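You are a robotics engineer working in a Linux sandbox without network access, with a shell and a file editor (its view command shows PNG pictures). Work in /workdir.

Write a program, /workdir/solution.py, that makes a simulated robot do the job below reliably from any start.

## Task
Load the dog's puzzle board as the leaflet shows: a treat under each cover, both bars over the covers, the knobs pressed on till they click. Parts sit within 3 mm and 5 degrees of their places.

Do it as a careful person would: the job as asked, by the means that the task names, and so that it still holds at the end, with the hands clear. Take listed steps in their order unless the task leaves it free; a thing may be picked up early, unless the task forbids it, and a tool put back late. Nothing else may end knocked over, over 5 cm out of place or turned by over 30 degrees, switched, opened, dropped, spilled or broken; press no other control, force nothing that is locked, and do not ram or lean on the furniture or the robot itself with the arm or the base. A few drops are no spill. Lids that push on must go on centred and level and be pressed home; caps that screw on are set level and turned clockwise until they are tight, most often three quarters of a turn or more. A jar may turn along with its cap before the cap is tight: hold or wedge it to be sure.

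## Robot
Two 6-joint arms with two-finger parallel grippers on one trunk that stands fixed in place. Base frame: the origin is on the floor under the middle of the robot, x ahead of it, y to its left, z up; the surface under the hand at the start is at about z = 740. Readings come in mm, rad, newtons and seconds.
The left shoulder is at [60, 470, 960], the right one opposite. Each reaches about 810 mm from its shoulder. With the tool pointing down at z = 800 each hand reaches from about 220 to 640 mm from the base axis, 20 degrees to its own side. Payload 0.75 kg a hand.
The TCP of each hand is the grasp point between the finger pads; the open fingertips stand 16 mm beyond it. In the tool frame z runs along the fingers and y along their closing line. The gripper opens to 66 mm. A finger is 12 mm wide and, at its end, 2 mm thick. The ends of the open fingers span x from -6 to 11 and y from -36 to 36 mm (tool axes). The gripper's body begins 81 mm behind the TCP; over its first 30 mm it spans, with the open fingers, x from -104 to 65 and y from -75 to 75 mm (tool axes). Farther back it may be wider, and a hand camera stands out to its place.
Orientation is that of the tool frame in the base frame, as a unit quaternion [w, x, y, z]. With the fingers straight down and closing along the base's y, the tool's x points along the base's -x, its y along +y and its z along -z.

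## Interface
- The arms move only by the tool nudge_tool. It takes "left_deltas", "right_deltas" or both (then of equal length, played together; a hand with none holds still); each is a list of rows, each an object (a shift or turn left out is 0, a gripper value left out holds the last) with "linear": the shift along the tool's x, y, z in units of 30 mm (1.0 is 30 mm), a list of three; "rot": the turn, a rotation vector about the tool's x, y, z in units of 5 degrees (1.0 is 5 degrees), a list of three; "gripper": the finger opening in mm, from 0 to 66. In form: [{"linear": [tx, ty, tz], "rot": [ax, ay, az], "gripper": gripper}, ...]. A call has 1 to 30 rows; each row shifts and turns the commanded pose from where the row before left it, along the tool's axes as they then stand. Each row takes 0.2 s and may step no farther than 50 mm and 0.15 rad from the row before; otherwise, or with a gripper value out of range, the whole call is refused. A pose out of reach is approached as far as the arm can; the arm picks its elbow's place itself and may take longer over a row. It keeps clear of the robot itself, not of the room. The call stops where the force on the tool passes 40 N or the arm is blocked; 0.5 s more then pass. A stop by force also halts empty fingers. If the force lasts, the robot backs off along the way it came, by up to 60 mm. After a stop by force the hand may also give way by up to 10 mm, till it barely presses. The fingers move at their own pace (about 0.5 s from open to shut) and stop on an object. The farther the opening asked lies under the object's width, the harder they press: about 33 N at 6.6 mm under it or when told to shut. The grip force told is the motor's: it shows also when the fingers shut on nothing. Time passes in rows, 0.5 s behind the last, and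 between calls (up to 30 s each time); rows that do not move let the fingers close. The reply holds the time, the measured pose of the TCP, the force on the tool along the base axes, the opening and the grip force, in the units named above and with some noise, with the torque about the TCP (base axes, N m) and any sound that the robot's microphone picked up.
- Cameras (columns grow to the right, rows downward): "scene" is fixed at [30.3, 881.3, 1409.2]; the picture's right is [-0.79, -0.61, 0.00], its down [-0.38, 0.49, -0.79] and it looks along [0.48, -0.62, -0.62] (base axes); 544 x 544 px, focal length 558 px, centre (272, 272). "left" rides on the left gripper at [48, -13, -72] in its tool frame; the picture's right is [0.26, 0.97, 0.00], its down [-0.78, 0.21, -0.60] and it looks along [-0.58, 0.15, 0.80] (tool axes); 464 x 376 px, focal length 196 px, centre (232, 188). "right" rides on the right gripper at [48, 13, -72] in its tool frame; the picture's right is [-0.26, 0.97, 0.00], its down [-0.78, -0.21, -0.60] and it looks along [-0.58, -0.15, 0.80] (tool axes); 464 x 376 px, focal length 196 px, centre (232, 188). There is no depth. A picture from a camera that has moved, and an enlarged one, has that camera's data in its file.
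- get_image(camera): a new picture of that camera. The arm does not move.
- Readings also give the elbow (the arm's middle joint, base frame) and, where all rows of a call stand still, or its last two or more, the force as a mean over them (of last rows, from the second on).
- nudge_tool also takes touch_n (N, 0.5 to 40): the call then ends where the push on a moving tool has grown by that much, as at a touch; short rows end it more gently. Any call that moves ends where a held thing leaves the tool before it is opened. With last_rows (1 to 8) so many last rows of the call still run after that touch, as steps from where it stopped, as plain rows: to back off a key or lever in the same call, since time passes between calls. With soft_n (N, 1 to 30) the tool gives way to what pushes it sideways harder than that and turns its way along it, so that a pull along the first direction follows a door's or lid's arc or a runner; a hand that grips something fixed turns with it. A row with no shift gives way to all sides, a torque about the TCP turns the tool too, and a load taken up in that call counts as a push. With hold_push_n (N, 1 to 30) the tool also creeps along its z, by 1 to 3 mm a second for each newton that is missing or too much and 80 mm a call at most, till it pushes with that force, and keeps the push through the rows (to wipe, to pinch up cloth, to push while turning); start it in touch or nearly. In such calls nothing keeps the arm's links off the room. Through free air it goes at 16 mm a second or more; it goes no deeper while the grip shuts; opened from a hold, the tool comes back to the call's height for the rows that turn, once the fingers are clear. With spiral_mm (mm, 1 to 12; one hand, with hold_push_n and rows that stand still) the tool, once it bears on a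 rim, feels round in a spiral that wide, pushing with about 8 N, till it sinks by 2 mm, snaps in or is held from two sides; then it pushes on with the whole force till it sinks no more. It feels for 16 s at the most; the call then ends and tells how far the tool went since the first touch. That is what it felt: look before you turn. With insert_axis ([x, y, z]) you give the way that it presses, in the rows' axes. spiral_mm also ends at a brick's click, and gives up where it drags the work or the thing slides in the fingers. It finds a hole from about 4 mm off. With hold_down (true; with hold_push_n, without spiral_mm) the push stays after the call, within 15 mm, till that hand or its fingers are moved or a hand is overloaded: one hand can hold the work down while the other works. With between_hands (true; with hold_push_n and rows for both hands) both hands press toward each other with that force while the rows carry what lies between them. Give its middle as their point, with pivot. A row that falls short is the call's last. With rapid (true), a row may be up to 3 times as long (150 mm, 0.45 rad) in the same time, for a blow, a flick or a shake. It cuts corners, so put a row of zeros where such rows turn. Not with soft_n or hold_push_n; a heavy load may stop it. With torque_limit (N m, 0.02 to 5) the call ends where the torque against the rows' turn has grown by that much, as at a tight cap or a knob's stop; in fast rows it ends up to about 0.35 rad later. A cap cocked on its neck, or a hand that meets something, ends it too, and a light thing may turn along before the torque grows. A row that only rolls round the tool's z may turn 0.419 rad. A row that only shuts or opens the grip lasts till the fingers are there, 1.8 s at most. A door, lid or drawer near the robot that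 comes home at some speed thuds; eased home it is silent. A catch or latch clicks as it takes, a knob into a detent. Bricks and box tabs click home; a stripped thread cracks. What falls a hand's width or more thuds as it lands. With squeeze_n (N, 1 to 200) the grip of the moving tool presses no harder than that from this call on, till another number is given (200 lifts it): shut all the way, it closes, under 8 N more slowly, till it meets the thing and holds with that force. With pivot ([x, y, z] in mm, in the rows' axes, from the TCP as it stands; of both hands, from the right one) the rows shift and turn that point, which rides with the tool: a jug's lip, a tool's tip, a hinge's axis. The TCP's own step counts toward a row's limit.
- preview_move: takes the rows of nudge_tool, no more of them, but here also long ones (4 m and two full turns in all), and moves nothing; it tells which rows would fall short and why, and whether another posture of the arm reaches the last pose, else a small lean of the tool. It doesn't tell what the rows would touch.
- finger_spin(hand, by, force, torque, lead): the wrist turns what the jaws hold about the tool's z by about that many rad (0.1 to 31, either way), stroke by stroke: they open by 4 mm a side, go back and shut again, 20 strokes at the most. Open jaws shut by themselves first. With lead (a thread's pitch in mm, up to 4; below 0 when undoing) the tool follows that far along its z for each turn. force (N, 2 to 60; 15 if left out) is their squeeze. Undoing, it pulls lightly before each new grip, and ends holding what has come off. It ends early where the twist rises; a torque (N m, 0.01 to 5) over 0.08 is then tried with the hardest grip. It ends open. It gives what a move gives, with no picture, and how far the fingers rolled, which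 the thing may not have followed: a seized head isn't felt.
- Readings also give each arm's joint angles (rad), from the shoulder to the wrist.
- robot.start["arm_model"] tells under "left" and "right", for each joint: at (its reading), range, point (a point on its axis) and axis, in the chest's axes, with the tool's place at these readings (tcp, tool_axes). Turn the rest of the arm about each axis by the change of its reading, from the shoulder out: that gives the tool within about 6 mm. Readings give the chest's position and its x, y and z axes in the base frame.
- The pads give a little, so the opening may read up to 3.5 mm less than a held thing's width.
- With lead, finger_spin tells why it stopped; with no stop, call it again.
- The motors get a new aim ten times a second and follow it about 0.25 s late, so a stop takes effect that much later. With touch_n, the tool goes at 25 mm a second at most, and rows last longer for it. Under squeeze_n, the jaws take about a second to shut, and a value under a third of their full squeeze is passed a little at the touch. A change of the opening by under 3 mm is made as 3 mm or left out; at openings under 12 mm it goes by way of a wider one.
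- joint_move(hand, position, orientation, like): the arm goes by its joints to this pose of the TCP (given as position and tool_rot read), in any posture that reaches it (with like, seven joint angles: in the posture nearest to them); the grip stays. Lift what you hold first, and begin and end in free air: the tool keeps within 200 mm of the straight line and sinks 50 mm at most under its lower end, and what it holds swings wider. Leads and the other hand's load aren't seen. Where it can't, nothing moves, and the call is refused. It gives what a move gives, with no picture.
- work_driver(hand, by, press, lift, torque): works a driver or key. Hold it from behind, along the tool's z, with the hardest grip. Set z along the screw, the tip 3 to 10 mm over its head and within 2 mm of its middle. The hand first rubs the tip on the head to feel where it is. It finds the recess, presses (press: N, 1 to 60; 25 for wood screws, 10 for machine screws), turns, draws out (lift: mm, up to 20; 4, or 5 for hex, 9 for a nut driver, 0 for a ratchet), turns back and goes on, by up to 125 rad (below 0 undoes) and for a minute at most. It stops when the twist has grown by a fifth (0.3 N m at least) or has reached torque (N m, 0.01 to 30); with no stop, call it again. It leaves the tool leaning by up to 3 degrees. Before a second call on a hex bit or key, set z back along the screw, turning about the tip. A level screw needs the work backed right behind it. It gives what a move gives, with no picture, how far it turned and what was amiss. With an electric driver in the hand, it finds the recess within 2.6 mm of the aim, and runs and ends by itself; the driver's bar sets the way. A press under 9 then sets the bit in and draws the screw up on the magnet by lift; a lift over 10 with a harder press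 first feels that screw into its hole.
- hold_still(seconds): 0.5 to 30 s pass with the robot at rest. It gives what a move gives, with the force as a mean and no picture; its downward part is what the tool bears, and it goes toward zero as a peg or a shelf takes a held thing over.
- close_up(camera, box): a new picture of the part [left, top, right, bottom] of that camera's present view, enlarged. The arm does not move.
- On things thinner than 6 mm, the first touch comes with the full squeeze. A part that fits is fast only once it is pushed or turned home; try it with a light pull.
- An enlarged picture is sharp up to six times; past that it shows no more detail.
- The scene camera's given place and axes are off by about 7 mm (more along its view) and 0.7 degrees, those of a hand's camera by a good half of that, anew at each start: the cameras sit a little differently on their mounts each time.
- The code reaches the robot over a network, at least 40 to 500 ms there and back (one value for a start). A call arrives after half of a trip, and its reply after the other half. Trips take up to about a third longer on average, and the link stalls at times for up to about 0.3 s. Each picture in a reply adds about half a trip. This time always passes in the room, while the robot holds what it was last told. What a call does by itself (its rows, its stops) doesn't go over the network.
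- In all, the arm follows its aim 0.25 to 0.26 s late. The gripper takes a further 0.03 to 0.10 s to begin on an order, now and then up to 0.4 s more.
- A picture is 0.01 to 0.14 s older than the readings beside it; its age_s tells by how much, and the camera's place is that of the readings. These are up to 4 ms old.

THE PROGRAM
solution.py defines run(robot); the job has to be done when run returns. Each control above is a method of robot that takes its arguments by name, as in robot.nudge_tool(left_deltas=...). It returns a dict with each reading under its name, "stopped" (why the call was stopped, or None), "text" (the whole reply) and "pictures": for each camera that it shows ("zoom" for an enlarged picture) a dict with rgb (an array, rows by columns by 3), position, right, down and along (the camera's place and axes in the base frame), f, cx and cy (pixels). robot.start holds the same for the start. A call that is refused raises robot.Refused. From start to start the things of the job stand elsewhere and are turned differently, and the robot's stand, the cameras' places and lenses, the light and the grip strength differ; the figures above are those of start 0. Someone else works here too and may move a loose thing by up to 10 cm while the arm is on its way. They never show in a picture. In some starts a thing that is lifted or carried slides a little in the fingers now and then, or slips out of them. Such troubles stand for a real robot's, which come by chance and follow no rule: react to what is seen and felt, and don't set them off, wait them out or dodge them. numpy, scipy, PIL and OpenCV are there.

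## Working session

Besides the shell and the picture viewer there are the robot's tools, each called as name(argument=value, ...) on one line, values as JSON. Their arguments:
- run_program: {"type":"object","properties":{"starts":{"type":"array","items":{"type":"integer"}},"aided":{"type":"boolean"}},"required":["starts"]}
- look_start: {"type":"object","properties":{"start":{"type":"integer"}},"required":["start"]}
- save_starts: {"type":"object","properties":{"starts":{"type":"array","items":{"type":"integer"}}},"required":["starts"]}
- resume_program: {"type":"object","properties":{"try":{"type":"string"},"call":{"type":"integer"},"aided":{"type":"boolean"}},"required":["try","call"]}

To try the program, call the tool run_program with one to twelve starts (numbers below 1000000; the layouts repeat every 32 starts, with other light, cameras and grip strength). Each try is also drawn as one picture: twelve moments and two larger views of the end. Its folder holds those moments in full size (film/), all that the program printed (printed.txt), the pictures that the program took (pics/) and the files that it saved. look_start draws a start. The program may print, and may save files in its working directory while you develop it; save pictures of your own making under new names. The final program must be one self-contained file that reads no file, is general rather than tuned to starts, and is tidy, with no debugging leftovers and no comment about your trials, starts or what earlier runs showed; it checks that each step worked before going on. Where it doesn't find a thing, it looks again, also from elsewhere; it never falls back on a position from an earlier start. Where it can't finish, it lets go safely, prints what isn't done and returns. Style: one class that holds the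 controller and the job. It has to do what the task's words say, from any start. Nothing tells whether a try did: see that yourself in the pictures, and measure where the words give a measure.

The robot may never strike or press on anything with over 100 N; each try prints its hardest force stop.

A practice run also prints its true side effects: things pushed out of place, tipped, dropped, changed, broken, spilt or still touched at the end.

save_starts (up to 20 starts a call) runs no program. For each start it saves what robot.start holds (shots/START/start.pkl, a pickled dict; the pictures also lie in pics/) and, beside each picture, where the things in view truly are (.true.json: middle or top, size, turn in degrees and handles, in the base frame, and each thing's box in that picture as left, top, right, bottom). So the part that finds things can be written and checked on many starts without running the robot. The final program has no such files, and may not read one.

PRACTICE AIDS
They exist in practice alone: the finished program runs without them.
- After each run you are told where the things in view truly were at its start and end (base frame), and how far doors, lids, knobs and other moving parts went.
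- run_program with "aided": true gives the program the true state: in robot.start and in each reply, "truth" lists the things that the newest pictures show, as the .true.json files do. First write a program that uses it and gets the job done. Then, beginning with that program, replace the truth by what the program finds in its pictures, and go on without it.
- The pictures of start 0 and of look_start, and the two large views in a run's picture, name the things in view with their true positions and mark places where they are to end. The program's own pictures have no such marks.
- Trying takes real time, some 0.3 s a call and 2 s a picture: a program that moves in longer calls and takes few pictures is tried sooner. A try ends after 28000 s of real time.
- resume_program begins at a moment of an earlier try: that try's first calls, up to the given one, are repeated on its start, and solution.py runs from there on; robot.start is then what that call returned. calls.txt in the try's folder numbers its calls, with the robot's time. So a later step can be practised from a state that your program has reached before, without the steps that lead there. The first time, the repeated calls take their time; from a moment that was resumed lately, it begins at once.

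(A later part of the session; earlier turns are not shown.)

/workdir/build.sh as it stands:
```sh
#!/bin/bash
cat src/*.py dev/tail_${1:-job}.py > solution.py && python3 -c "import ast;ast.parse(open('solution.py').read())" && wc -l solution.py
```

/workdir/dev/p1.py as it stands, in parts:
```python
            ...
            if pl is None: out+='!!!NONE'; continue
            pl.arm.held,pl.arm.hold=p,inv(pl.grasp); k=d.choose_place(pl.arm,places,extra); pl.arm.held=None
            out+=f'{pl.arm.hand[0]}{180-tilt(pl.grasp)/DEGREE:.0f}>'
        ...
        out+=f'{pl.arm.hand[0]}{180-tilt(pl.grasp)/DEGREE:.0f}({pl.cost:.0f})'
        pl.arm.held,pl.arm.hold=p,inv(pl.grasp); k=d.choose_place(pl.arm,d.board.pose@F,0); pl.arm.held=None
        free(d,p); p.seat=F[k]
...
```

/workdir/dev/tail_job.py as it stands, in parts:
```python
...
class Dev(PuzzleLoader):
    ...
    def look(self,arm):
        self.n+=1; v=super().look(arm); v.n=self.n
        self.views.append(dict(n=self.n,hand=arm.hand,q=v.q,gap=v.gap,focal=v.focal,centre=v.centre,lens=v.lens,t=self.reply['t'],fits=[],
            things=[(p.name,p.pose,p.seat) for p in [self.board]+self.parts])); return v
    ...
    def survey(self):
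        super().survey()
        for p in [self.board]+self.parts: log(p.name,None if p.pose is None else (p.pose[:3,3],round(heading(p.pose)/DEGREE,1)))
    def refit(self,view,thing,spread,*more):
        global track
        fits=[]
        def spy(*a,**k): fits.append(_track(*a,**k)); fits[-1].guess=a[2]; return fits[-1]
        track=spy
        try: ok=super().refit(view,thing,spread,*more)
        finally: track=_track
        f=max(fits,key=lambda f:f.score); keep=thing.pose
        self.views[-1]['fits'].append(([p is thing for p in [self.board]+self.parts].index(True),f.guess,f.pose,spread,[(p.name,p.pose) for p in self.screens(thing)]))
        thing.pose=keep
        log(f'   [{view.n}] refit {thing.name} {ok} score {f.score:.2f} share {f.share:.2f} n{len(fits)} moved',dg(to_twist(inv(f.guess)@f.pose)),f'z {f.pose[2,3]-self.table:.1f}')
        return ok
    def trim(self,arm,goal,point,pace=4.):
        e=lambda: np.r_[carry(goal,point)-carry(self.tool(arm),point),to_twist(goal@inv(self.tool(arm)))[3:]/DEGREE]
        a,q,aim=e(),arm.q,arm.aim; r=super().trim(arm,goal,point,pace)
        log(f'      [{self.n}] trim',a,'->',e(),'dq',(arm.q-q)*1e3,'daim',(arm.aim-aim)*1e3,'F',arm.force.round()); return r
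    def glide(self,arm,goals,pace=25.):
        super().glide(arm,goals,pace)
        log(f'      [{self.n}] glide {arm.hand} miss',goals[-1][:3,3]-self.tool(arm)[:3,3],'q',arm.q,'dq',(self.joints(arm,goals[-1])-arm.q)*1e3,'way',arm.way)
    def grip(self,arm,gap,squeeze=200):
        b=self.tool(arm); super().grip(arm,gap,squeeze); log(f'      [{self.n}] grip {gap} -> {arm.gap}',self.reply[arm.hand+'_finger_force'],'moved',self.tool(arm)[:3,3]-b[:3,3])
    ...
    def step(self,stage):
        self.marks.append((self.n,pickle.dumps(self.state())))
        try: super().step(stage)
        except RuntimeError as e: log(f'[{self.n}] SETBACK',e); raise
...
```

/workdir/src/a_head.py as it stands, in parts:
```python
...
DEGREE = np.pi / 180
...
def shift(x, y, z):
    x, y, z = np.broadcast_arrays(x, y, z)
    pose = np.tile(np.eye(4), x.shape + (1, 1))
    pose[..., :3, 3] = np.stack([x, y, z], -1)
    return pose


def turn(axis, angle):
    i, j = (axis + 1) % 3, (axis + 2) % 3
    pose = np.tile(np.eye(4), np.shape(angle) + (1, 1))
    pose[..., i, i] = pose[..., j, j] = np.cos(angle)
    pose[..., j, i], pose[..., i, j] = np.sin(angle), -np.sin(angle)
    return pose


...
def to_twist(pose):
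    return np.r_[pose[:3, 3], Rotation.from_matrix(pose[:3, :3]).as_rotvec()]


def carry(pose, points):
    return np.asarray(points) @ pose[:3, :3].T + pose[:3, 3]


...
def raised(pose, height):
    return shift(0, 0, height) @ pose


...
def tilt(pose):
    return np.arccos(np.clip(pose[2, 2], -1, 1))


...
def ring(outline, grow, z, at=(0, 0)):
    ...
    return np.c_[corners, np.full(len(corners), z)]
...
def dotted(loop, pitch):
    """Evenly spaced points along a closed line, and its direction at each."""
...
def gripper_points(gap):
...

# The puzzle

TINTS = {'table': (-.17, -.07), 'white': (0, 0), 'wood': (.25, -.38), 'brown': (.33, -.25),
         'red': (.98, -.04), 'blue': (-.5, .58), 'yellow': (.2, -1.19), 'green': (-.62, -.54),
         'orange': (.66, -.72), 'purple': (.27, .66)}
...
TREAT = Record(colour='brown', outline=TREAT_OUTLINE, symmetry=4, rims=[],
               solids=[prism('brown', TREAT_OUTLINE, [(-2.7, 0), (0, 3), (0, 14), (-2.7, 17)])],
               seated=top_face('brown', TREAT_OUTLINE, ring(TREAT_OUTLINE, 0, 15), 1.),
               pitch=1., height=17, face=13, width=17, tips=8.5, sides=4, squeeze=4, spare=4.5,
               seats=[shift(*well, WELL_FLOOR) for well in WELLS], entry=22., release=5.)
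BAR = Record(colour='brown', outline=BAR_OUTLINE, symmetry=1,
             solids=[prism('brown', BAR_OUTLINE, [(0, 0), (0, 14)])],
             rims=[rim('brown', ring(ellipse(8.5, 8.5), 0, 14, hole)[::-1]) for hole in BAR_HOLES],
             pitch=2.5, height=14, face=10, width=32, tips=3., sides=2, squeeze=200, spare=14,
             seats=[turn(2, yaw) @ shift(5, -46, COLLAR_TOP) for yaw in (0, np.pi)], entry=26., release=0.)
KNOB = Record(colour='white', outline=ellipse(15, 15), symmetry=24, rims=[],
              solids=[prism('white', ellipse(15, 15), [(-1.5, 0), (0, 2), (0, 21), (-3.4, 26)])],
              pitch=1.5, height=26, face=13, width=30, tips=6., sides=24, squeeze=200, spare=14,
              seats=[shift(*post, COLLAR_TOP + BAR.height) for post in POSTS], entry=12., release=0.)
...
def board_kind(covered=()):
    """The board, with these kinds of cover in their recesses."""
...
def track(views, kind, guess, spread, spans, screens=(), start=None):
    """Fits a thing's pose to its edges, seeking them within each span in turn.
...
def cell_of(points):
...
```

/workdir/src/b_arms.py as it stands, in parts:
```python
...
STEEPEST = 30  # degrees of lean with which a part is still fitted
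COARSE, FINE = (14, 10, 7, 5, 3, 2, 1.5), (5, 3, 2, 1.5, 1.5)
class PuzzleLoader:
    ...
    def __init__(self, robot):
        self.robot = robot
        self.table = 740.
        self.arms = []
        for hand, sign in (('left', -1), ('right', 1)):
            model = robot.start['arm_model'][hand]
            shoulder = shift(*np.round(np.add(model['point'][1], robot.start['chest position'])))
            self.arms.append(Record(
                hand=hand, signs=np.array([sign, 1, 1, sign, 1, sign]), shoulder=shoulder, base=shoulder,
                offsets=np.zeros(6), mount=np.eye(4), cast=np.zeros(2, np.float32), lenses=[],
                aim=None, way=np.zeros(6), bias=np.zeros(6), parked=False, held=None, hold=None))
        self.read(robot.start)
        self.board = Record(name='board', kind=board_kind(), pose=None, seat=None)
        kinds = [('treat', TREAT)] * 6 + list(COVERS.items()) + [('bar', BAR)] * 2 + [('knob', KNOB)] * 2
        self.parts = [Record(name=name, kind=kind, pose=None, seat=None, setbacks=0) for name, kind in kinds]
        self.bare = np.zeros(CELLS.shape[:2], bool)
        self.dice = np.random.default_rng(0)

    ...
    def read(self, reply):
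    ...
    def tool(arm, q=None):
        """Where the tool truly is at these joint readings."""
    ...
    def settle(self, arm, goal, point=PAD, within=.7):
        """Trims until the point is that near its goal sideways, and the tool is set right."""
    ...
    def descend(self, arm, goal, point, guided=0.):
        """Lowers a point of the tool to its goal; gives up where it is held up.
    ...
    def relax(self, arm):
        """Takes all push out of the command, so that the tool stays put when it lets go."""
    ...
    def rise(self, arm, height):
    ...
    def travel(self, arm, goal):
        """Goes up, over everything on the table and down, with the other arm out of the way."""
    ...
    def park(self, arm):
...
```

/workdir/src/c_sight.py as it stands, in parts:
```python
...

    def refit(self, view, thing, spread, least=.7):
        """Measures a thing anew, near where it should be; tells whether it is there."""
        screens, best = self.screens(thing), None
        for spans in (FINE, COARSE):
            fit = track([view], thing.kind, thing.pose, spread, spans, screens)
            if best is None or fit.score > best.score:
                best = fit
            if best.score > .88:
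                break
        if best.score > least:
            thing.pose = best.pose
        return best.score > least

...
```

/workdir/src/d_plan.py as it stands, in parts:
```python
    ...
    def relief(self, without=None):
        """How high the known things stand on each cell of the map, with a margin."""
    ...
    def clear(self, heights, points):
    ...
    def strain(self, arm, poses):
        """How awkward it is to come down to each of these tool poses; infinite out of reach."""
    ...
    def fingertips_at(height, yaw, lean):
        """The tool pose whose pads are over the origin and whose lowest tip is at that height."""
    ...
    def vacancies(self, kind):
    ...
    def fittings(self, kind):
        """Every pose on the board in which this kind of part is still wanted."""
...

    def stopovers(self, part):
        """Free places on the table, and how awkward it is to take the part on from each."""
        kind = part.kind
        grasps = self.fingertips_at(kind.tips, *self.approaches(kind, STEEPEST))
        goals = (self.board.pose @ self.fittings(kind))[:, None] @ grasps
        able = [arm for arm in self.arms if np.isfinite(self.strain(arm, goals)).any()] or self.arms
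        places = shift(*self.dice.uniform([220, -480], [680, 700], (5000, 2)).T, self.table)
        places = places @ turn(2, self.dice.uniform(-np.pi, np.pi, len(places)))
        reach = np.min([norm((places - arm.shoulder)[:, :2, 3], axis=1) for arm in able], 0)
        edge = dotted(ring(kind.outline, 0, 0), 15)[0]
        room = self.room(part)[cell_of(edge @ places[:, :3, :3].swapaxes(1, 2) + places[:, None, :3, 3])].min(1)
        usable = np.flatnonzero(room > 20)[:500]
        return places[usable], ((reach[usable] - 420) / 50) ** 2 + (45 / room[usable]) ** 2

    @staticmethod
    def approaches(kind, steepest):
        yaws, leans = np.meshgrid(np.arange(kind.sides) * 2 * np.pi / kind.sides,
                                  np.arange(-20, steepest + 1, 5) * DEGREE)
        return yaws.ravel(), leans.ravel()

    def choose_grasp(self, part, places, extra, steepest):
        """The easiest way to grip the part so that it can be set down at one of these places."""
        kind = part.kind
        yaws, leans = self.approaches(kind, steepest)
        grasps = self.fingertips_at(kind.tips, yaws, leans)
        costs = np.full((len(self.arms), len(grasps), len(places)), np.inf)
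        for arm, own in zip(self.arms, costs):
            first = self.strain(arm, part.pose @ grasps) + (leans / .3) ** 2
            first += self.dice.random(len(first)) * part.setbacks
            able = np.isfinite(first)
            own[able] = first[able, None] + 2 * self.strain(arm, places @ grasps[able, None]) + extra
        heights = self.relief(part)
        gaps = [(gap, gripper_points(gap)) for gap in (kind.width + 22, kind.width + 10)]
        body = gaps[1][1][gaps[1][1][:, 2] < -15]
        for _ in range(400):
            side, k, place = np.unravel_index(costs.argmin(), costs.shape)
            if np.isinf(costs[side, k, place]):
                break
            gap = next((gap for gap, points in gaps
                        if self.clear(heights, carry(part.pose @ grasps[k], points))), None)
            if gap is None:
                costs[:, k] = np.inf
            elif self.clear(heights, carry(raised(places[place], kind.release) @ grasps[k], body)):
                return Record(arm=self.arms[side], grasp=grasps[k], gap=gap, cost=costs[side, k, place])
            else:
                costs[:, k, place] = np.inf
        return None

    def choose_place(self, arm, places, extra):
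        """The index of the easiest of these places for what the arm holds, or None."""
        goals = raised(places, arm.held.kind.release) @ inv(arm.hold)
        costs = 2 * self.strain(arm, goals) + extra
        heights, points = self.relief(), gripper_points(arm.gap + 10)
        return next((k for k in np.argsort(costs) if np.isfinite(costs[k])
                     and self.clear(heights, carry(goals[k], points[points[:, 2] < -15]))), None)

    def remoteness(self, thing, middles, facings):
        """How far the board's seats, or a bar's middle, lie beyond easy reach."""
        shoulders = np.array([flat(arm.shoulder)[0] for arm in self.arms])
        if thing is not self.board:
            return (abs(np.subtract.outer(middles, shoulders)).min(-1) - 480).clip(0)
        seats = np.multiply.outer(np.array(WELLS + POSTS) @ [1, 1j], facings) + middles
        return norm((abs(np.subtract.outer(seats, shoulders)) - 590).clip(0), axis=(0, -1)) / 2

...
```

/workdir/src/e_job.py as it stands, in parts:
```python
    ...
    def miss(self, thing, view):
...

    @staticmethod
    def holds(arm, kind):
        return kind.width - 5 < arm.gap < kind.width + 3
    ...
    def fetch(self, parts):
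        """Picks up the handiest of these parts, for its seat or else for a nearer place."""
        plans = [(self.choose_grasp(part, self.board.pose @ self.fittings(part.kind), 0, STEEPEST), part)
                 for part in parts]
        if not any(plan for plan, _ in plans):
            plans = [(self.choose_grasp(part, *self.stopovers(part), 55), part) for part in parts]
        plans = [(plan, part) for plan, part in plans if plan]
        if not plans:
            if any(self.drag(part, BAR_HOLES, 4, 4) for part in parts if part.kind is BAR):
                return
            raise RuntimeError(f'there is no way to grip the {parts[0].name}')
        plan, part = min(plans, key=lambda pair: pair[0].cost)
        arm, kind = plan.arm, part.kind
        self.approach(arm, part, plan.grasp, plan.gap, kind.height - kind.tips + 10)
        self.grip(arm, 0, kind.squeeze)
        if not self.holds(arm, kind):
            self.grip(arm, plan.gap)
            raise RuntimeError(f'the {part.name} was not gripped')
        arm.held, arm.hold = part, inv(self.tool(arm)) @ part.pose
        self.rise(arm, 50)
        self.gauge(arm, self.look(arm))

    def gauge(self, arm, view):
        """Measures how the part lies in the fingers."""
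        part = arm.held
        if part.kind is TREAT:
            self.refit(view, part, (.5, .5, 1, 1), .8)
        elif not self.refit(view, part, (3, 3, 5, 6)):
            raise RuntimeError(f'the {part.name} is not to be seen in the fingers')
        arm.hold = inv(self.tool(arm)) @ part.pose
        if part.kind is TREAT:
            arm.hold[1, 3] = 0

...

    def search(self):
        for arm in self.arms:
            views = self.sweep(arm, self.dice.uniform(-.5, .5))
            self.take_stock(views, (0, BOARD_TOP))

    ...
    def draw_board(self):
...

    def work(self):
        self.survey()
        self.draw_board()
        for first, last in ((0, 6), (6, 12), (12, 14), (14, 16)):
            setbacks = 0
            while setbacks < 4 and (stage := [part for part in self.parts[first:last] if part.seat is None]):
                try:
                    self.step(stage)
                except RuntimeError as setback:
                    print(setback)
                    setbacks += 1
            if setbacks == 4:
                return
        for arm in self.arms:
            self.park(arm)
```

```bash
cd /workdir && python3 - <<'E'
s=open('src/d_plan.py').read()
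a=s.index("    def stopovers"); b=s.index("    @staticmethod\n    def approaches")
s=s[:a]+'''    def stopovers(self, part):
        """Free places on the table, and how awkward it is to take the part to a seat from each."""
        kind = part.kind
        places = shift(*self.dice.uniform([220, -480], [680, 700], (5000, 2)).T, self.table)
        places = places @ turn(2, self.dice.uniform(-np.pi, np.pi, len(places)))
        edge = dotted(ring(kind.outline, 0, 0), 15)[0]
        room = self.room(part)[cell_of(edge @ places[:, :3, :3].swapaxes(1, 2) + places[:, None, :3, 3])].min(1)
        usable = np.flatnonzero(room > 20)[:500]
        places, costs = places[usable], np.full(len(usable), np.inf)
        grasps = self.fingertips_at(kind.tips, *self.approaches(kind, STEEPEST - 5))
        seats = self.board.pose @ self.fittings(kind)
        for arm in self.arms:
            reach = norm((places - arm.shoulder)[:, :2, 3], axis=1)
            for grasp in grasps[::1 + len(grasps) // 60]:
                if self.choose_place(arm, part, inv(grasp), seats, 0) is not None:
                    costs = np.minimum(costs, self.strain(arm, places @ grasp) + ((reach - 420) / 50) ** 2)
        return places, costs + (45 / room[usable]) ** 2

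'''+s[b:]
a=s.index("    def choose_place"); b=s.index("    def remoteness")
s=s[:a]+'''    def choose_place(self, arm, part, hold, places, extra):
        """The index of the easiest of these places for a part held like that, or None."""
        goals = raised(places, part.kind.release) @ inv(hold)
        costs = 2 * self.strain(arm, goals) + extra
        if np.isinf(costs).all():
            return None
        heights, body = self.relief(part), gripper_body(part.kind)
        return next((k for k in np.argsort(costs)[:np.isfinite(costs).sum()]
                     if self.clear(heights, carry(goals[k], body))), None)

'''+s[b:]
s=s.replace("""        body = gaps[1][1][gaps[1][1][:, 2] < -15]
""","""        body = gripper_body(kind)
""")
open('src/d_plan.py','w').write(s)
s=open('src/a_head.py').read()
s=s.replace('''

# The puzzle
''','''

def gripper_body(kind):
    """What has to stay clear of things as this kind of part is let go: all but the fingertips."""
    points = gripper_points(kind.width + kind.spare)
    return points[points[:, 2] < -15]


# The puzzle
''')
open('src/a_head.py','w').write(s)

s=open('src/c_sight.py').read()
s=s.replace('''    def refit(self, view, thing, spread, least=.7):
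        """Measures a thing anew, near where it should be; tells whether it is there."""
        screens, best = self.screens(thing), None
        for spans in (FINE, COARSE):
            fit = track([view], thing.kind, thing.pose, spread, spans, screens)''','''    def refit(self, view, thing, spread, least=.7, looks=None):
        """Measures a thing anew, near where it should be; tells whether it is there."""
        screens, best = self.screens(thing), None
        for spans in (FINE, COARSE):
            fit = track([view], looks or thing.kind, thing.pose, spread, spans, screens)''')
open('src/c_sight.py','w').write(s)

s=open('src/e_job.py').read()
a=s.index("    def gauge"); b=s.index("    def search")
s=s[:a]+'''    def gauge(self, arm, view, least=.7):
        """Measures how the part lies in the fingers; tells whether it was seen there."""
        part = arm.held
        if part.kind is TREAT:
            seen = self.refit(view, part, (.5, .5, 1, 1), .8)
        else:
            seen = self.refit(view, part, (3, 3, 5, 6), least)
        arm.hold = inv(self.tool(arm)) @ part.pose
        if part.kind is TREAT:
            arm.hold[1, 3] = 0
        return seen

    def deliver(self, arm):
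        """Fits what the arm holds, or sets it down where it can be gripped better."""
        part = arm.held
        seats = self.fittings(part.kind)
        k = self.choose_place(arm, part, arm.hold, self.board.pose @ seats, 0)
        if k is not None and tilt(arm.hold) > np.pi - (STEEPEST + 4) * DEGREE:
            return self.fit(arm, seats[k])
        places, costs = self.stopovers(part)
        k = self.choose_place(arm, part, arm.hold, places, costs)
        if k is None:
            raise RuntimeError(f'there is no place for the {part.name}')
        goal = places[k] @ inv(arm.hold)
        self.travel(arm, raised(goal, 15))
        self.descend(arm, raised(goal, -2), arm.hold[:3, 3])
        self.let_go(arm)
        self.refit(self.look(arm), part, (5, 2, 1, 6))

    def let_go(self, arm):
        part = arm.held
        part.pose, arm.held = self.tool(arm) @ arm.hold, None
        self.relax(arm)
        self.grip(arm, part.kind.width + part.kind.spare)
        self.rise(arm, 55)

    def fit(self, arm, seat):
        """Lines the part up over its seat by sight, lowers it, lets go and sees that it sits."""
        part, kind = arm.held, arm.held.kind

        def over(height):
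            return raised(self.board.pose @ seat, height) @ inv(arm.hold)

        def measure(least):
            view = self.look(arm)
            self.gauge(arm, view, least)
            if not self.refit(view, self.board, (8, 2, .7, 3)):
                self.miss(self.board, view)
            return view

        def height():
            return (self.tool(arm) @ arm.hold - self.board.pose @ seat)[2, 3]

        self.travel(arm, over(kind.entry + 40))
        view = measure(.7)
        if kind is TREAT and self.notice_treats(view):
            return
        self.glide(arm, [over(kind.entry + 15)], 10)
        measure(.9)
        point = arm.hold[:3, 3]
        self.descend(arm, over(kind.entry + 4), point)
        self.settle(arm, over(max(height(), kind.entry + 4)), point, .6 if kind is BAR else 1.1)
        self.descend(arm, over(kind.release), point, 0 if kind is TREAT else kind.entry)
        self.look(arm)
        if kind is KNOB:
            self.press(arm, over(0))
        elif height() > kind.release + 3:
            self.rise(arm, kind.entry + 20)
            raise RuntimeError(f'the {part.name} did not go in')
        if kind is TREAT:
            self.settle(arm, over(height()), point, 1.2)
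        self.let_go(arm)
        self.inspect(self.look(arm), part, seat)

    def press(self, arm, goal):
        for _ in range(10):
            now = self.tool(arm)
            text = self.trim(arm, raised(now, -4), arm.hold[:3, 3])
            if 'click' in text:
                break

    def count(self, part, seat):
        part.seat = seat
        self.board.kind = board_kind([other.kind for other in self.parts if other.seat is not None])

    def inspect(self, view, part, seat):
        """Counts the part as fitted if the view shows it in its seat."""
        if part.kind is TREAT:
            self.refit(view, self.board, (8, 2, .7, 3))
            part.pose = None
            if not self.notice_treats(view):
                raise RuntimeError('the treat is not to be seen in its well')
            return
        self.count(part, seat)
        self.refit(view, self.board, (8, 2, .7, 3))
        self.count(part, None)
        part.pose = self.board.pose @ seat
        if not self.refit(view, part, (5, 4, 6, 8), looks=part.kind.seated):
            self.miss(part, view)
        off = to_twist(inv(self.board.pose @ seat) @ part.pose)
        if norm(off[:2]) > 3 or off[2] > 3 or norm(off[3:5]) > 4 * DEGREE:
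            raise RuntimeError(f'the {part.name} does not sit right')
        self.count(part, seat)

    def notice_treats(self, view):
        """Counts the treats that the view shows in wells taken for empty; tells whether there were any."""
        held = [arm.held for arm in self.arms if arm.held]
        loose = [part for part in self.parts if part.kind is TREAT and part.seat is None
                 and not any(part is other for other in held)]
        fits = [(seat, track([view], TREAT.seated, self.board.pose @ seat, (4, 2, 1, 20), COARSE[2:], held))
                for seat in self.vacancies(TREAT) if norm((self.board.pose @ seat - view.pose)[:3, 3]) < 220]
        filled = [seat for seat, fit in fits if fit.score > .8 and fit.share > .72]
        for seat, part in zip(filled, sorted(loose, key=lambda part: part.pose is not None)):
            part.seat, part.pose = seat, self.board.pose @ seat
        return bool(filled and loose)

'''+s[b:]
s=s.replace("""        self.gauge(arm, self.look(arm))

    def gauge""","""        self.gauge(arm, self.look(arm))

    def gauge""")
a=s.index("    def work")
s=s[:a]+'''    def work(self):
        self.survey()
        self.draw_board()
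        for first, last in ((0, 6), (6, 12), (12, 14), (14, 16)):
            steps = 3 * (last - first) + 8
            while stage := [part for part in self.parts[first:last] if part.seat is None]:
                steps -= 1
                if steps < 0:
                    return
                try:
                    self.step(stage)
                except RuntimeError as setback:
                    print(setback)
        for arm in self.arms:
            self.park(arm)
'''
s=s.replace("""        plan, part = min(plans, key=lambda pair: pair[0].cost)
""","""        plan, part = min(plans, key=lambda pair: pair[0].cost)
        part.tries += 1
""")
open('src/e_job.py','w').write(s)
E
sed -i 's/setbacks=0/tries=0/; s/part.setbacks/part.tries/' src/*.py
sed -i 's/def refit(self,view,thing,spread,\*more):/def refit(self,view,thing,spread,*more,**kw):/; s/super().refit(view,thing,spread,\*more)/super().refit(view,thing,spread,*more,**kw)/' dev/tail_job.py
sed -i 's/d.choose_place(pl.arm,places,extra)/d.choose_place(pl.arm,p,pl.arm.hold,places,extra)/; s/d.choose_place(pl.arm,d.board.pose@F,0)/d.choose_place(pl.arm,p,pl.arm.hold,d.board.pose@F,0)/' dev/p1.py
time python3 dev/p1.py
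```

```text
0 board [469. 145.] -33 r=228 | l lean 0 40mm -> [490. 122.] -27 r=224 | l lean 0 200mm -> [344.  39.] 1 r=54 0.7s
     tre:r0(0) tre:r0(0) tre:r5(0) tre:r15(1) tre:r20(3) tre:Sr40>l0(0) rou:l10(1) squ:Sl40>l0(0) tri:l15(1) pen:l0(0) ova:l5(0) hex:l5(0) bar:r20(3) bar:r25(5) kno:l0(0) kno:? 0.4s
1 board [465.  49.] -27 r=145 | l lean 0 130mm -> [357.  24.] -9 r=53 0.4s
     tre:r0(0) tre:r0(0) tre:r5(0) tre:r15(1) tre:r20(3) tre:r25(8) rou:l5(0) squ:Sl35>l5(0) tri:l10(1) pen:l0(0) ova:l0(0) hex:l10(2) bar:r0(0) bar:SDRAGr0,60>again kno:l20(3) kno:? 0.4s
2 board [527. -41.] 4 r=209 | r lean 20 190mm -> [355.  19.] -10 r=51 0.3s
     tre:r0(0) tre:r0(0) tre:r5(0) tre:r15(1) tre:r20(2) tre:r25(5) rou:l0(0) squ:l5(0) tri:Sl40>r5(0) pen:l0(0) ova:l10(1) hex:l10(1) bar:r15(1) bar:S!!!NONE kno:l0(0) kno:? 0.4s
3 board [540.  58.] -90 r=231 | l lean 15 160mm -> [422. 124.] -68 r=180 | l lean 0 140mm -> [311.  49.] -78 r=65 0.5s
     tre:r0(0) tre:r0(0) tre:r10(0) tre:r10(1) tre:r25(3) tre:r25(4) rou:l5(0) squ:l0(0) tri:l0(0) pen:l5(0) ova:l0(0) hex:l15(1) bar:r5(0) bar:r10(9) kno:Sl35>l0(0) kno:? 0.3s
4 board [398. -10.] 107 r=94 | r lean 0 130mm -> [288.  12.] 90 r=41 0.4s
     tre:r0(0) tre:r0(0) tre:r0(0) tre:r0(0) tre:r10(1) tre:r15(2) rou:l20(2) squ:l5(0) tri:l5(0) pen:l10(0) ova:Sl40>l0(0) hex:l0(0) bar:SDRAGr25,110>ok bar:r0(0) kno:l0(0) kno:? 0.5s
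5 board [451. -32.] -76 r=138 | r lean 0 170mm -> [305.  -4.] -97 r=45 0.3s
     tre:r0(0) tre:r5(0) tre:r5(0) tre:r15(1) tre:r20(2) tre:r20(4) rou:l10(1) squ:l0(0) tri:l0(0) pen:l5(0) ova:l10(0) hex:l25(3) bar:r5(0) bar:r0(0) kno:l30(4) kno:? 0.1s
6 board [554.  65.] -99 r=250 | r lean 25 280mm -> [369.  48.] -148 r=89 | l lean 5 90mm -> [441.  84.] -158 r=158 | l lean 15 160mm -> [341.  -9.] -180 r=44 0.6s
     tre:r5(0) tre:r10(1) tre:r5(0) tre:r20(2) tre:r15(1) tre:? rou:l10(0) squ:l0(0) tri:l5(0) pen:l15(2) ova:l25(4) hex:l5(0) bar:r5(0) bar:r10(2) kno:l0(0) kno:l25(3) 0.1s
7 board [465. -26.] 0 r=139 | r lean 10 120mm -> [357.  12.] -9 r=51 0.3s
     tre:r5(0) tre:r0(0) tre:r10(1) tre:r10(1) tre:r20(2) tre:r25(4) rou:l0(0) squ:l5(0) tri:l25(3) pen:l0(0) ova:l15(1) hex:l10(1) bar:r5(1) bar:r20(7) kno:l0(0) kno:? 0.1s
8 board [373.  99.] 90 r=137 | r lean 10 70mm -> [326. 124.] 79 r=142 | l lean 0 60mm -> [307.  71.] 84 r=87 | l lean 0 60mm -> [288.  17.] 89 r=43 0.3s
     tre:r0(0) tre:r0(0) tre:r0(0) tre:r5(0) tre:r15(1) tre:r20(2) rou:l20(2) squ:l5(0) tri:l25(5) pen:l5(0) ova:l30(7) hex:l0(0) bar:r15(1) bar:r10(1) kno:l25(3) kno:? 0.1s
9 board [514. -34.] 10 r=192 | r lean 20 180mm -> [348.  22.] -1 r=49 0.7s
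     tre:r0(0) tre:r0(0) tre:r5(0) tre:r10(1) tre:r20(2) tre:Sr35>l5(0) rou:l0(0) squ:l30(8) tri:l10(1) pen:l0(0) ova:l0(0) hex:l15(1) bar:r0(0) bar:r15(4) kno:l30(4) kno:? 0.3s
10 board [464.  16.] -161 r=137 | r lean 10 130mm -> [347.  11.] -176 r=47 0.5s
     tre:r0(0) tre:r0(0) tre:r5(0) tre:r10(0) tre:r15(2) tre:Sr20>l5(0) rou:l5(0) squ:l0(0) tri:l5(0) pen:l15(2) ova:l20(3) hex:l5(0) bar:r5(0) bar:r10(3) kno:l10(1) kno:? 0.3s
11 board [534.   5.] 171 r=209 | l lean 25 190mm -> [360.  -5.] -169 r=52 0.4s
     tre:r0(0) tre:r5(0) tre:r5(0) tre:r5(0) tre:r15(2) tre:r30(11) rou:l10(0) squ:l0(0) tri:l25(4) pen:l30(7) ova:l10(1) hex:l10(1) bar:r5(0) bar:r10(1) kno:l0(0) kno:? 0.1s
12 board [495.  70.] -100 r=195 | l lean 0 160mm -> [382.  93.] -74 r=129 | l lean 5 140mm -> [289.   8.] -90 r=41 0.7s
     tre:r0(0) tre:r0(0) tre:r0(0) tre:r0(0) tre:r10(1) tre:r15(1) rou:Sl50>l0(0) squ:l5(0) tri:l0(0) pen:l0(0) ova:l5(0) hex:l20(2) bar:r15(1) bar:r0(0) kno:l20(2) kno:? 0.3s
13 board [489.  40.] -164 r=169 | r lean 5 160mm -> [345.  14.] -179 r=46 0.5s
     tre:r0(0) tre:r5(0) tre:r0(0) tre:r10(1) tre:r15(2) tre:r25(11) rou:Sl45>l5(0) squ:l20(3) tri:l0(0) pen:l15(1) ova:l10(0) hex:l0(0) bar:r5(0) bar:r15(3) kno:l15(2) kno:? 0.3s
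14 board [489.  38.] 10 r=167 | r lean 10 160mm -> [346. -10.] -4 r=48 0.6s
     tre:r0(0) tre:r0(0) tre:r0(0) tre:r5(0) tre:r15(1) tre:r20(3) rou:l5(0) squ:Sl35>l10(1) tri:l20(3) pen:l0(0) ova:l15(1) hex:l10(1) bar:r20(3) bar:r10(2) kno:l0(0) kno:? 0.4s
15 board [461.  -1.] -170 r=131 | r lean 15 120mm -> [349.   8.] 179 r=47 0.4s
     tre:r0(0) tre:r0(0) tre:r0(0) tre:r10(0) tre:r15(2) tre:r25(7) rou:l10(0) squ:l0(0) tri:l0(0) pen:l15(1) ova:l5(0) hex:Sl45>l0(0) bar:r0(0) bar:r15(2) kno:l15(2) kno:? 0.4s
real	0m12.529s
user	0m12.027s
sys	0m0.604s
```

```bash
cd /workdir && ./build.sh
```

```text
1320 solution.py
```

run_program(starts=[5,7,14,3])

```text
start 5: the program ran to its end; ended at 962 s after 523 calls; force stops 0; side effects: none; picture: runs/016_start5/film.png
truly, at the start (base frame, mm): puzzle board middle [451.0, -32.0, 775.0], turned -76.0 degrees; dog treat middle [596.0, -439.0, 752.0], turned -52.0 degrees; dog treat middle [621.0, -480.0, 752.0], turned -71.0 degrees; dog treat middle [637.0, -414.0, 752.0], turned -55.0 degrees; dog treat middle [662.0, -455.0, 752.0], turned -44.0 degrees; dog treat middle [678.0, -389.0, 752.0], turned -64.0 degrees; dog treat middle [703.0, -430.0, 752.0], turned -49.0 degrees; round cover middle [603.0, 229.0, 759.0], turned 104.0 degrees; square cover middle [479.0, 250.0, 759.0], turned 149.0 degrees; triangle cover middle [348.0, 211.0, 759.0], turned 164.0 degrees; hexagon cover middle [431.0, 401.0, 759.0], turned 142.0 degrees; oval cover middle [610.0, 396.0, 759.0], turned 175.0 degrees; pentagon cover middle [619.0, 487.0, 759.0], turned -84.0 degrees; lock bar middle [565.0, -235.0, 747.0], turned 0.0 degrees; lock bar middle [463.0, -294.0, 747.0], turned -179.0 degrees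; lock knob middle [672.0, 176.0, 753.0], turned 10.0 degrees
truly, at the end (base frame, mm): puzzle board middle [270.0, 120.0, 775.0], turned -90.0 degrees; round cover middle [223.0, 225.0, 789.0], turned 116.0 degrees; square cover middle [223.0, 150.0, 789.0], turned 91.0 degrees; triangle cover middle [220.0, 68.0, 789.0], turned 150.0 degrees; hexagon cover middle [315.0, 14.0, 789.0], turned 30.0 degrees; oval cover middle [315.0, 90.0, 789.0], turned 90.0 degrees; pentagon cover middle [316.0, 164.0, 789.0], turned -161.0 degrees; lock bar middle [487.0, -18.0, 756.0], turned -167.0 degrees; lock bar middle [223.0, 115.0, 790.0], turned -90.0 degrees; lock knob middle [672.0, 176.0, 753.0], turned 10.0 degrees; lock knob middle [627.0, 46.0, 753.0], turned -47.0 degrees; treat tray middle [650.0, -434.0, 746.0], turned -59.0 degrees
the square cover did not go in
the triangle cover did not go in
the oval cover did not go in
the right arm was stopped: stopped in row 13 (right hand): the held thing left the tool; the commanded pose is now the measured one
the bar is not where it was
there is no way to grip the bar
there is no way to grip the bar
there is no way to grip the bar
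there is no way to grip the bar
there is no way to grip the bar
there is no way to grip the bar
there is no way to grip the bar
there is no way to grip the bar
cpu 52 t 961.5 fitted 13

start 7: the program ran to its end; ended at 1037 s after 614 calls; force stops 1, the hardest at 40 N; side effects: none; picture: runs/016_start7/film.png
truly, at the start (base frame, mm): puzzle board middle [465.0, -26.0, 775.0], turned 0.0 degrees; dog treat middle [607.0, -399.0, 752.0], turned -109.0 degrees; dog treat middle [586.0, -442.0, 752.0], turned -128.0 degrees; dog treat middle [650.0, -420.0, 752.0], turned -112.0 degrees; dog treat middle [629.0, -463.0, 752.0], turned -101.0 degrees; dog treat middle [693.0, -441.0, 752.0], turned -121.0 degrees; dog treat middle [672.0, -484.0, 752.0], turned -106.0 degrees; round cover middle [454.0, 149.0, 759.0], turned -130.0 degrees; square cover middle [553.0, 445.0, 759.0], turned 101.0 degrees; triangle cover middle [690.0, 241.0, 759.0], turned 176.0 degrees; hexagon cover middle [318.0, 206.0, 759.0], turned -17.0 degrees; oval cover middle [604.0, 190.0, 759.0], turned -98.0 degrees; pentagon cover middle [420.0, 416.0, 759.0], turned 161.0 degrees; lock bar middle [494.0, -192.0, 747.0], turned -179.0 degrees; lock bar middle [427.0, -309.0, 747.0], turned -176.0 degrees; lock knob middle [509.0, 304.0, 753.0], turned -66.0 degrees
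truly, at the end (base frame, mm): puzzle board middle [456.0, 31.0, 775.0], turned -16.0 degrees; round cover middle [342.0, 16.0, 789.0], turned -113.0 degrees; square cover middle [415.0, -5.0, 789.0], turned 74.0 degrees; triangle cover middle [483.0, -27.0, 789.0], turned 104.0 degrees; hexagon cover middle [569.0, 47.0, 789.0], turned 44.0 degrees; oval cover middle [498.0, 67.0, 789.0], turned 163.0 degrees; pentagon cover middle [423.0, 86.0, 789.0], turned 128.0 degrees; lock bar middle [464.0, 78.0, 790.0], turned 164.0 degrees; lock bar middle [449.0, -13.0, 790.0], turned -17.0 degrees; lock knob middle [357.0, 107.0, 811.0], turned -105.0 degrees; treat tray middle [639.0, -441.0, 746.0], turned -116.0 degrees; leaflet middle [807.0, -16.0, 873.0], turned -89.0 degrees
the pentagon cover did not go in
the oval cover did not go in
the oval cover did not go in
the bar does not sit right
the left arm was stopped: stopped in row 3 (left hand): the force on the tool passed its limit at 40 N (the readings are from after the stop); the commanded pose is now the measured one
the board is not to be seen
the board is not to be seen
the board is not to be seen
the board is not to be seen
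the board is not to be seen
the board is not to be seen
the board is not to be seen
the board is not to be seen
the board is not to be seen
the board is not to be seen
the knob is not where it was
the left arm was stopped: stopped in row 10 (left hand): the held thing left the tool; the commanded pose is now the measured one
cpu 54 t 1037.0 fitted 14

start 14: the program ran to its end; ended at 1144 s after 683 calls; force stops 1, the hardest at 40 N; side effects: pz knob1 is still touched; picture: runs/016_start14/film.png
truly, at the start (base frame, mm): puzzle board middle [489.0, 38.0, 775.0], turned 10.0 degrees; dog treat middle [497.0, -241.0, 752.0], turned -83.0 degrees; dog treat middle [497.0, -289.0, 752.0], turned -102.0 degrees; dog treat middle [545.0, -241.0, 752.0], turned -86.0 degrees; dog treat middle [545.0, -289.0, 752.0], turned -75.0 degrees; dog treat middle [593.0, -241.0, 752.0], turned -95.0 degrees; dog treat middle [593.0, -289.0, 752.0], turned -80.0 degrees; round cover middle [476.0, 449.0, 759.0], turned -12.0 degrees; square cover middle [759.0, 468.0, 759.0], turned 129.0 degrees; triangle cover middle [301.0, 325.0, 759.0], turned 24.0 degrees; hexagon cover middle [573.0, 384.0, 759.0], turned 75.0 degrees; oval cover middle [662.0, 350.0, 759.0], turned -22.0 degrees; pentagon cover middle [415.0, 564.0, 759.0], turned 55.0 degrees; lock bar middle [625.0, -155.0, 747.0], turned 5.0 degrees; lock bar middle [512.0, -407.0, 747.0], turned 2.0 degrees; lock knob middle [553.0, 486.0, 753.0], turned 30.0 degrees
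truly, at the end (base frame, mm): puzzle board middle [341.0, 7.0, 803.0], turned 3.0 degrees; round cover middle [241.0, -47.0, 830.0], turned -34.0 degrees; square cover middle [316.0, -42.0, 817.0], turned 92.0 degrees; triangle cover middle [387.0, -40.0, 806.0], turned 123.0 degrees; hexagon cover middle [446.0, 57.0, 804.0], turned 63.0 degrees; oval cover middle [371.0, 54.0, 816.0], turned 3.0 degrees; pentagon cover middle [296.0, 53.0, 828.0], turned 3.0 degrees; lock bar middle [337.0, 50.0, 823.0], turned -178.0 degrees; lock bar middle [350.0, -41.0, 813.0], turned 4.0 degrees; lock knob middle [231.0, 44.0, 861.0], turned -25.0 degrees; lock knob middle [568.0, 629.0, 753.0], turned -175.0 degrees; treat tray middle [545.0, -265.0, 746.0], turned -90.0 degrees
the square cover did not go in
the bar did not go in
the bar did not go in
the bar did not go in
the bar did not go in
the bar did not go in
the bar did not go in
the bar did not go in
the bar did not go in
the left arm was stopped: stopped in row 3 (left hand): the force on the tool passed its limit at 40 N (the readings are from after the stop); the commanded pose is now the measured one
the board is not to be seen
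the board is not to be seen
the board is not to be seen
the board is not to be seen
the board is not to be seen
the board is not to be seen
the board is not to be seen
the board is not to be seen
the board is not to be seen
the board is not to be seen
the board is not to be seen
the board is not to be seen
cpu 57 t 1143.9 fitted 14

start 3: the program ran to its end; ended at 1150 s after 633 calls; force stops 0; side effects: none; picture: runs/016_start3/film.png
truly, at the start (base frame, mm): puzzle board middle [540.0, 58.0, 775.0], turned -90.0 degrees; dog treat middle [482.0, -292.0, 752.0], turned -96.0 degrees; dog treat middle [472.0, -339.0, 752.0], turned -115.0 degrees; dog treat middle [529.0, -303.0, 752.0], turned -99.0 degrees; dog treat middle [519.0, -350.0, 752.0], turned -88.0 degrees; dog treat middle [576.0, -314.0, 752.0], turned -108.0 degrees; dog treat middle [565.0, -360.0, 752.0], turned -93.0 degrees; round cover middle [593.0, 299.0, 759.0], turned -101.0 degrees; square cover middle [447.0, 362.0, 759.0], turned -115.0 degrees; triangle cover middle [543.0, 429.0, 759.0], turned 20.0 degrees; hexagon cover middle [653.0, 452.0, 759.0], turned -150.0 degrees; oval cover middle [490.0, 562.0, 759.0], turned 169.0 degrees; pentagon cover middle [341.0, 467.0, 759.0], turned 153.0 degrees; lock bar middle [503.0, -139.0, 747.0], turned 175.0 degrees; lock bar middle [555.0, -200.0, 747.0], turned 180.0 degrees; lock knob middle [752.0, 377.0, 753.0], turned 79.0 degrees
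truly, at the end (base frame, mm): puzzle board middle [313.0, 52.0, 775.0], turned -84.0 degrees; round cover middle [256.0, 152.0, 789.0], turned -178.0 degrees; square cover middle [265.0, 77.0, 789.0], turned -174.0 degrees; triangle cover middle [279.0, 2.0, 789.0], turned -84.0 degrees; hexagon cover middle [371.0, -47.0, 789.0], turned 156.0 degrees; oval cover middle [363.0, 28.0, 789.0], turned 99.0 degrees; pentagon cover middle [355.0, 100.0, 789.0], turned -155.0 degrees; lock bar middle [269.0, 43.0, 790.0], turned -84.0 degrees; lock bar middle [359.0, 63.0, 790.0], turned 96.0 degrees; lock knob middle [346.0, 173.0, 811.0], turned 111.0 degrees; lock knob middle [281.0, -68.0, 811.0], turned -114.0 degrees; treat tray middle [524.0, -326.0, 746.0], turned -103.0 degrees
the board is not to be seen
the board is not to be seen
the board is not to be seen
the board is not to be seen
the pentagon cover does not sit right
the pentagon cover did not go in
cpu 53 t 1150.0 fitted 16
```

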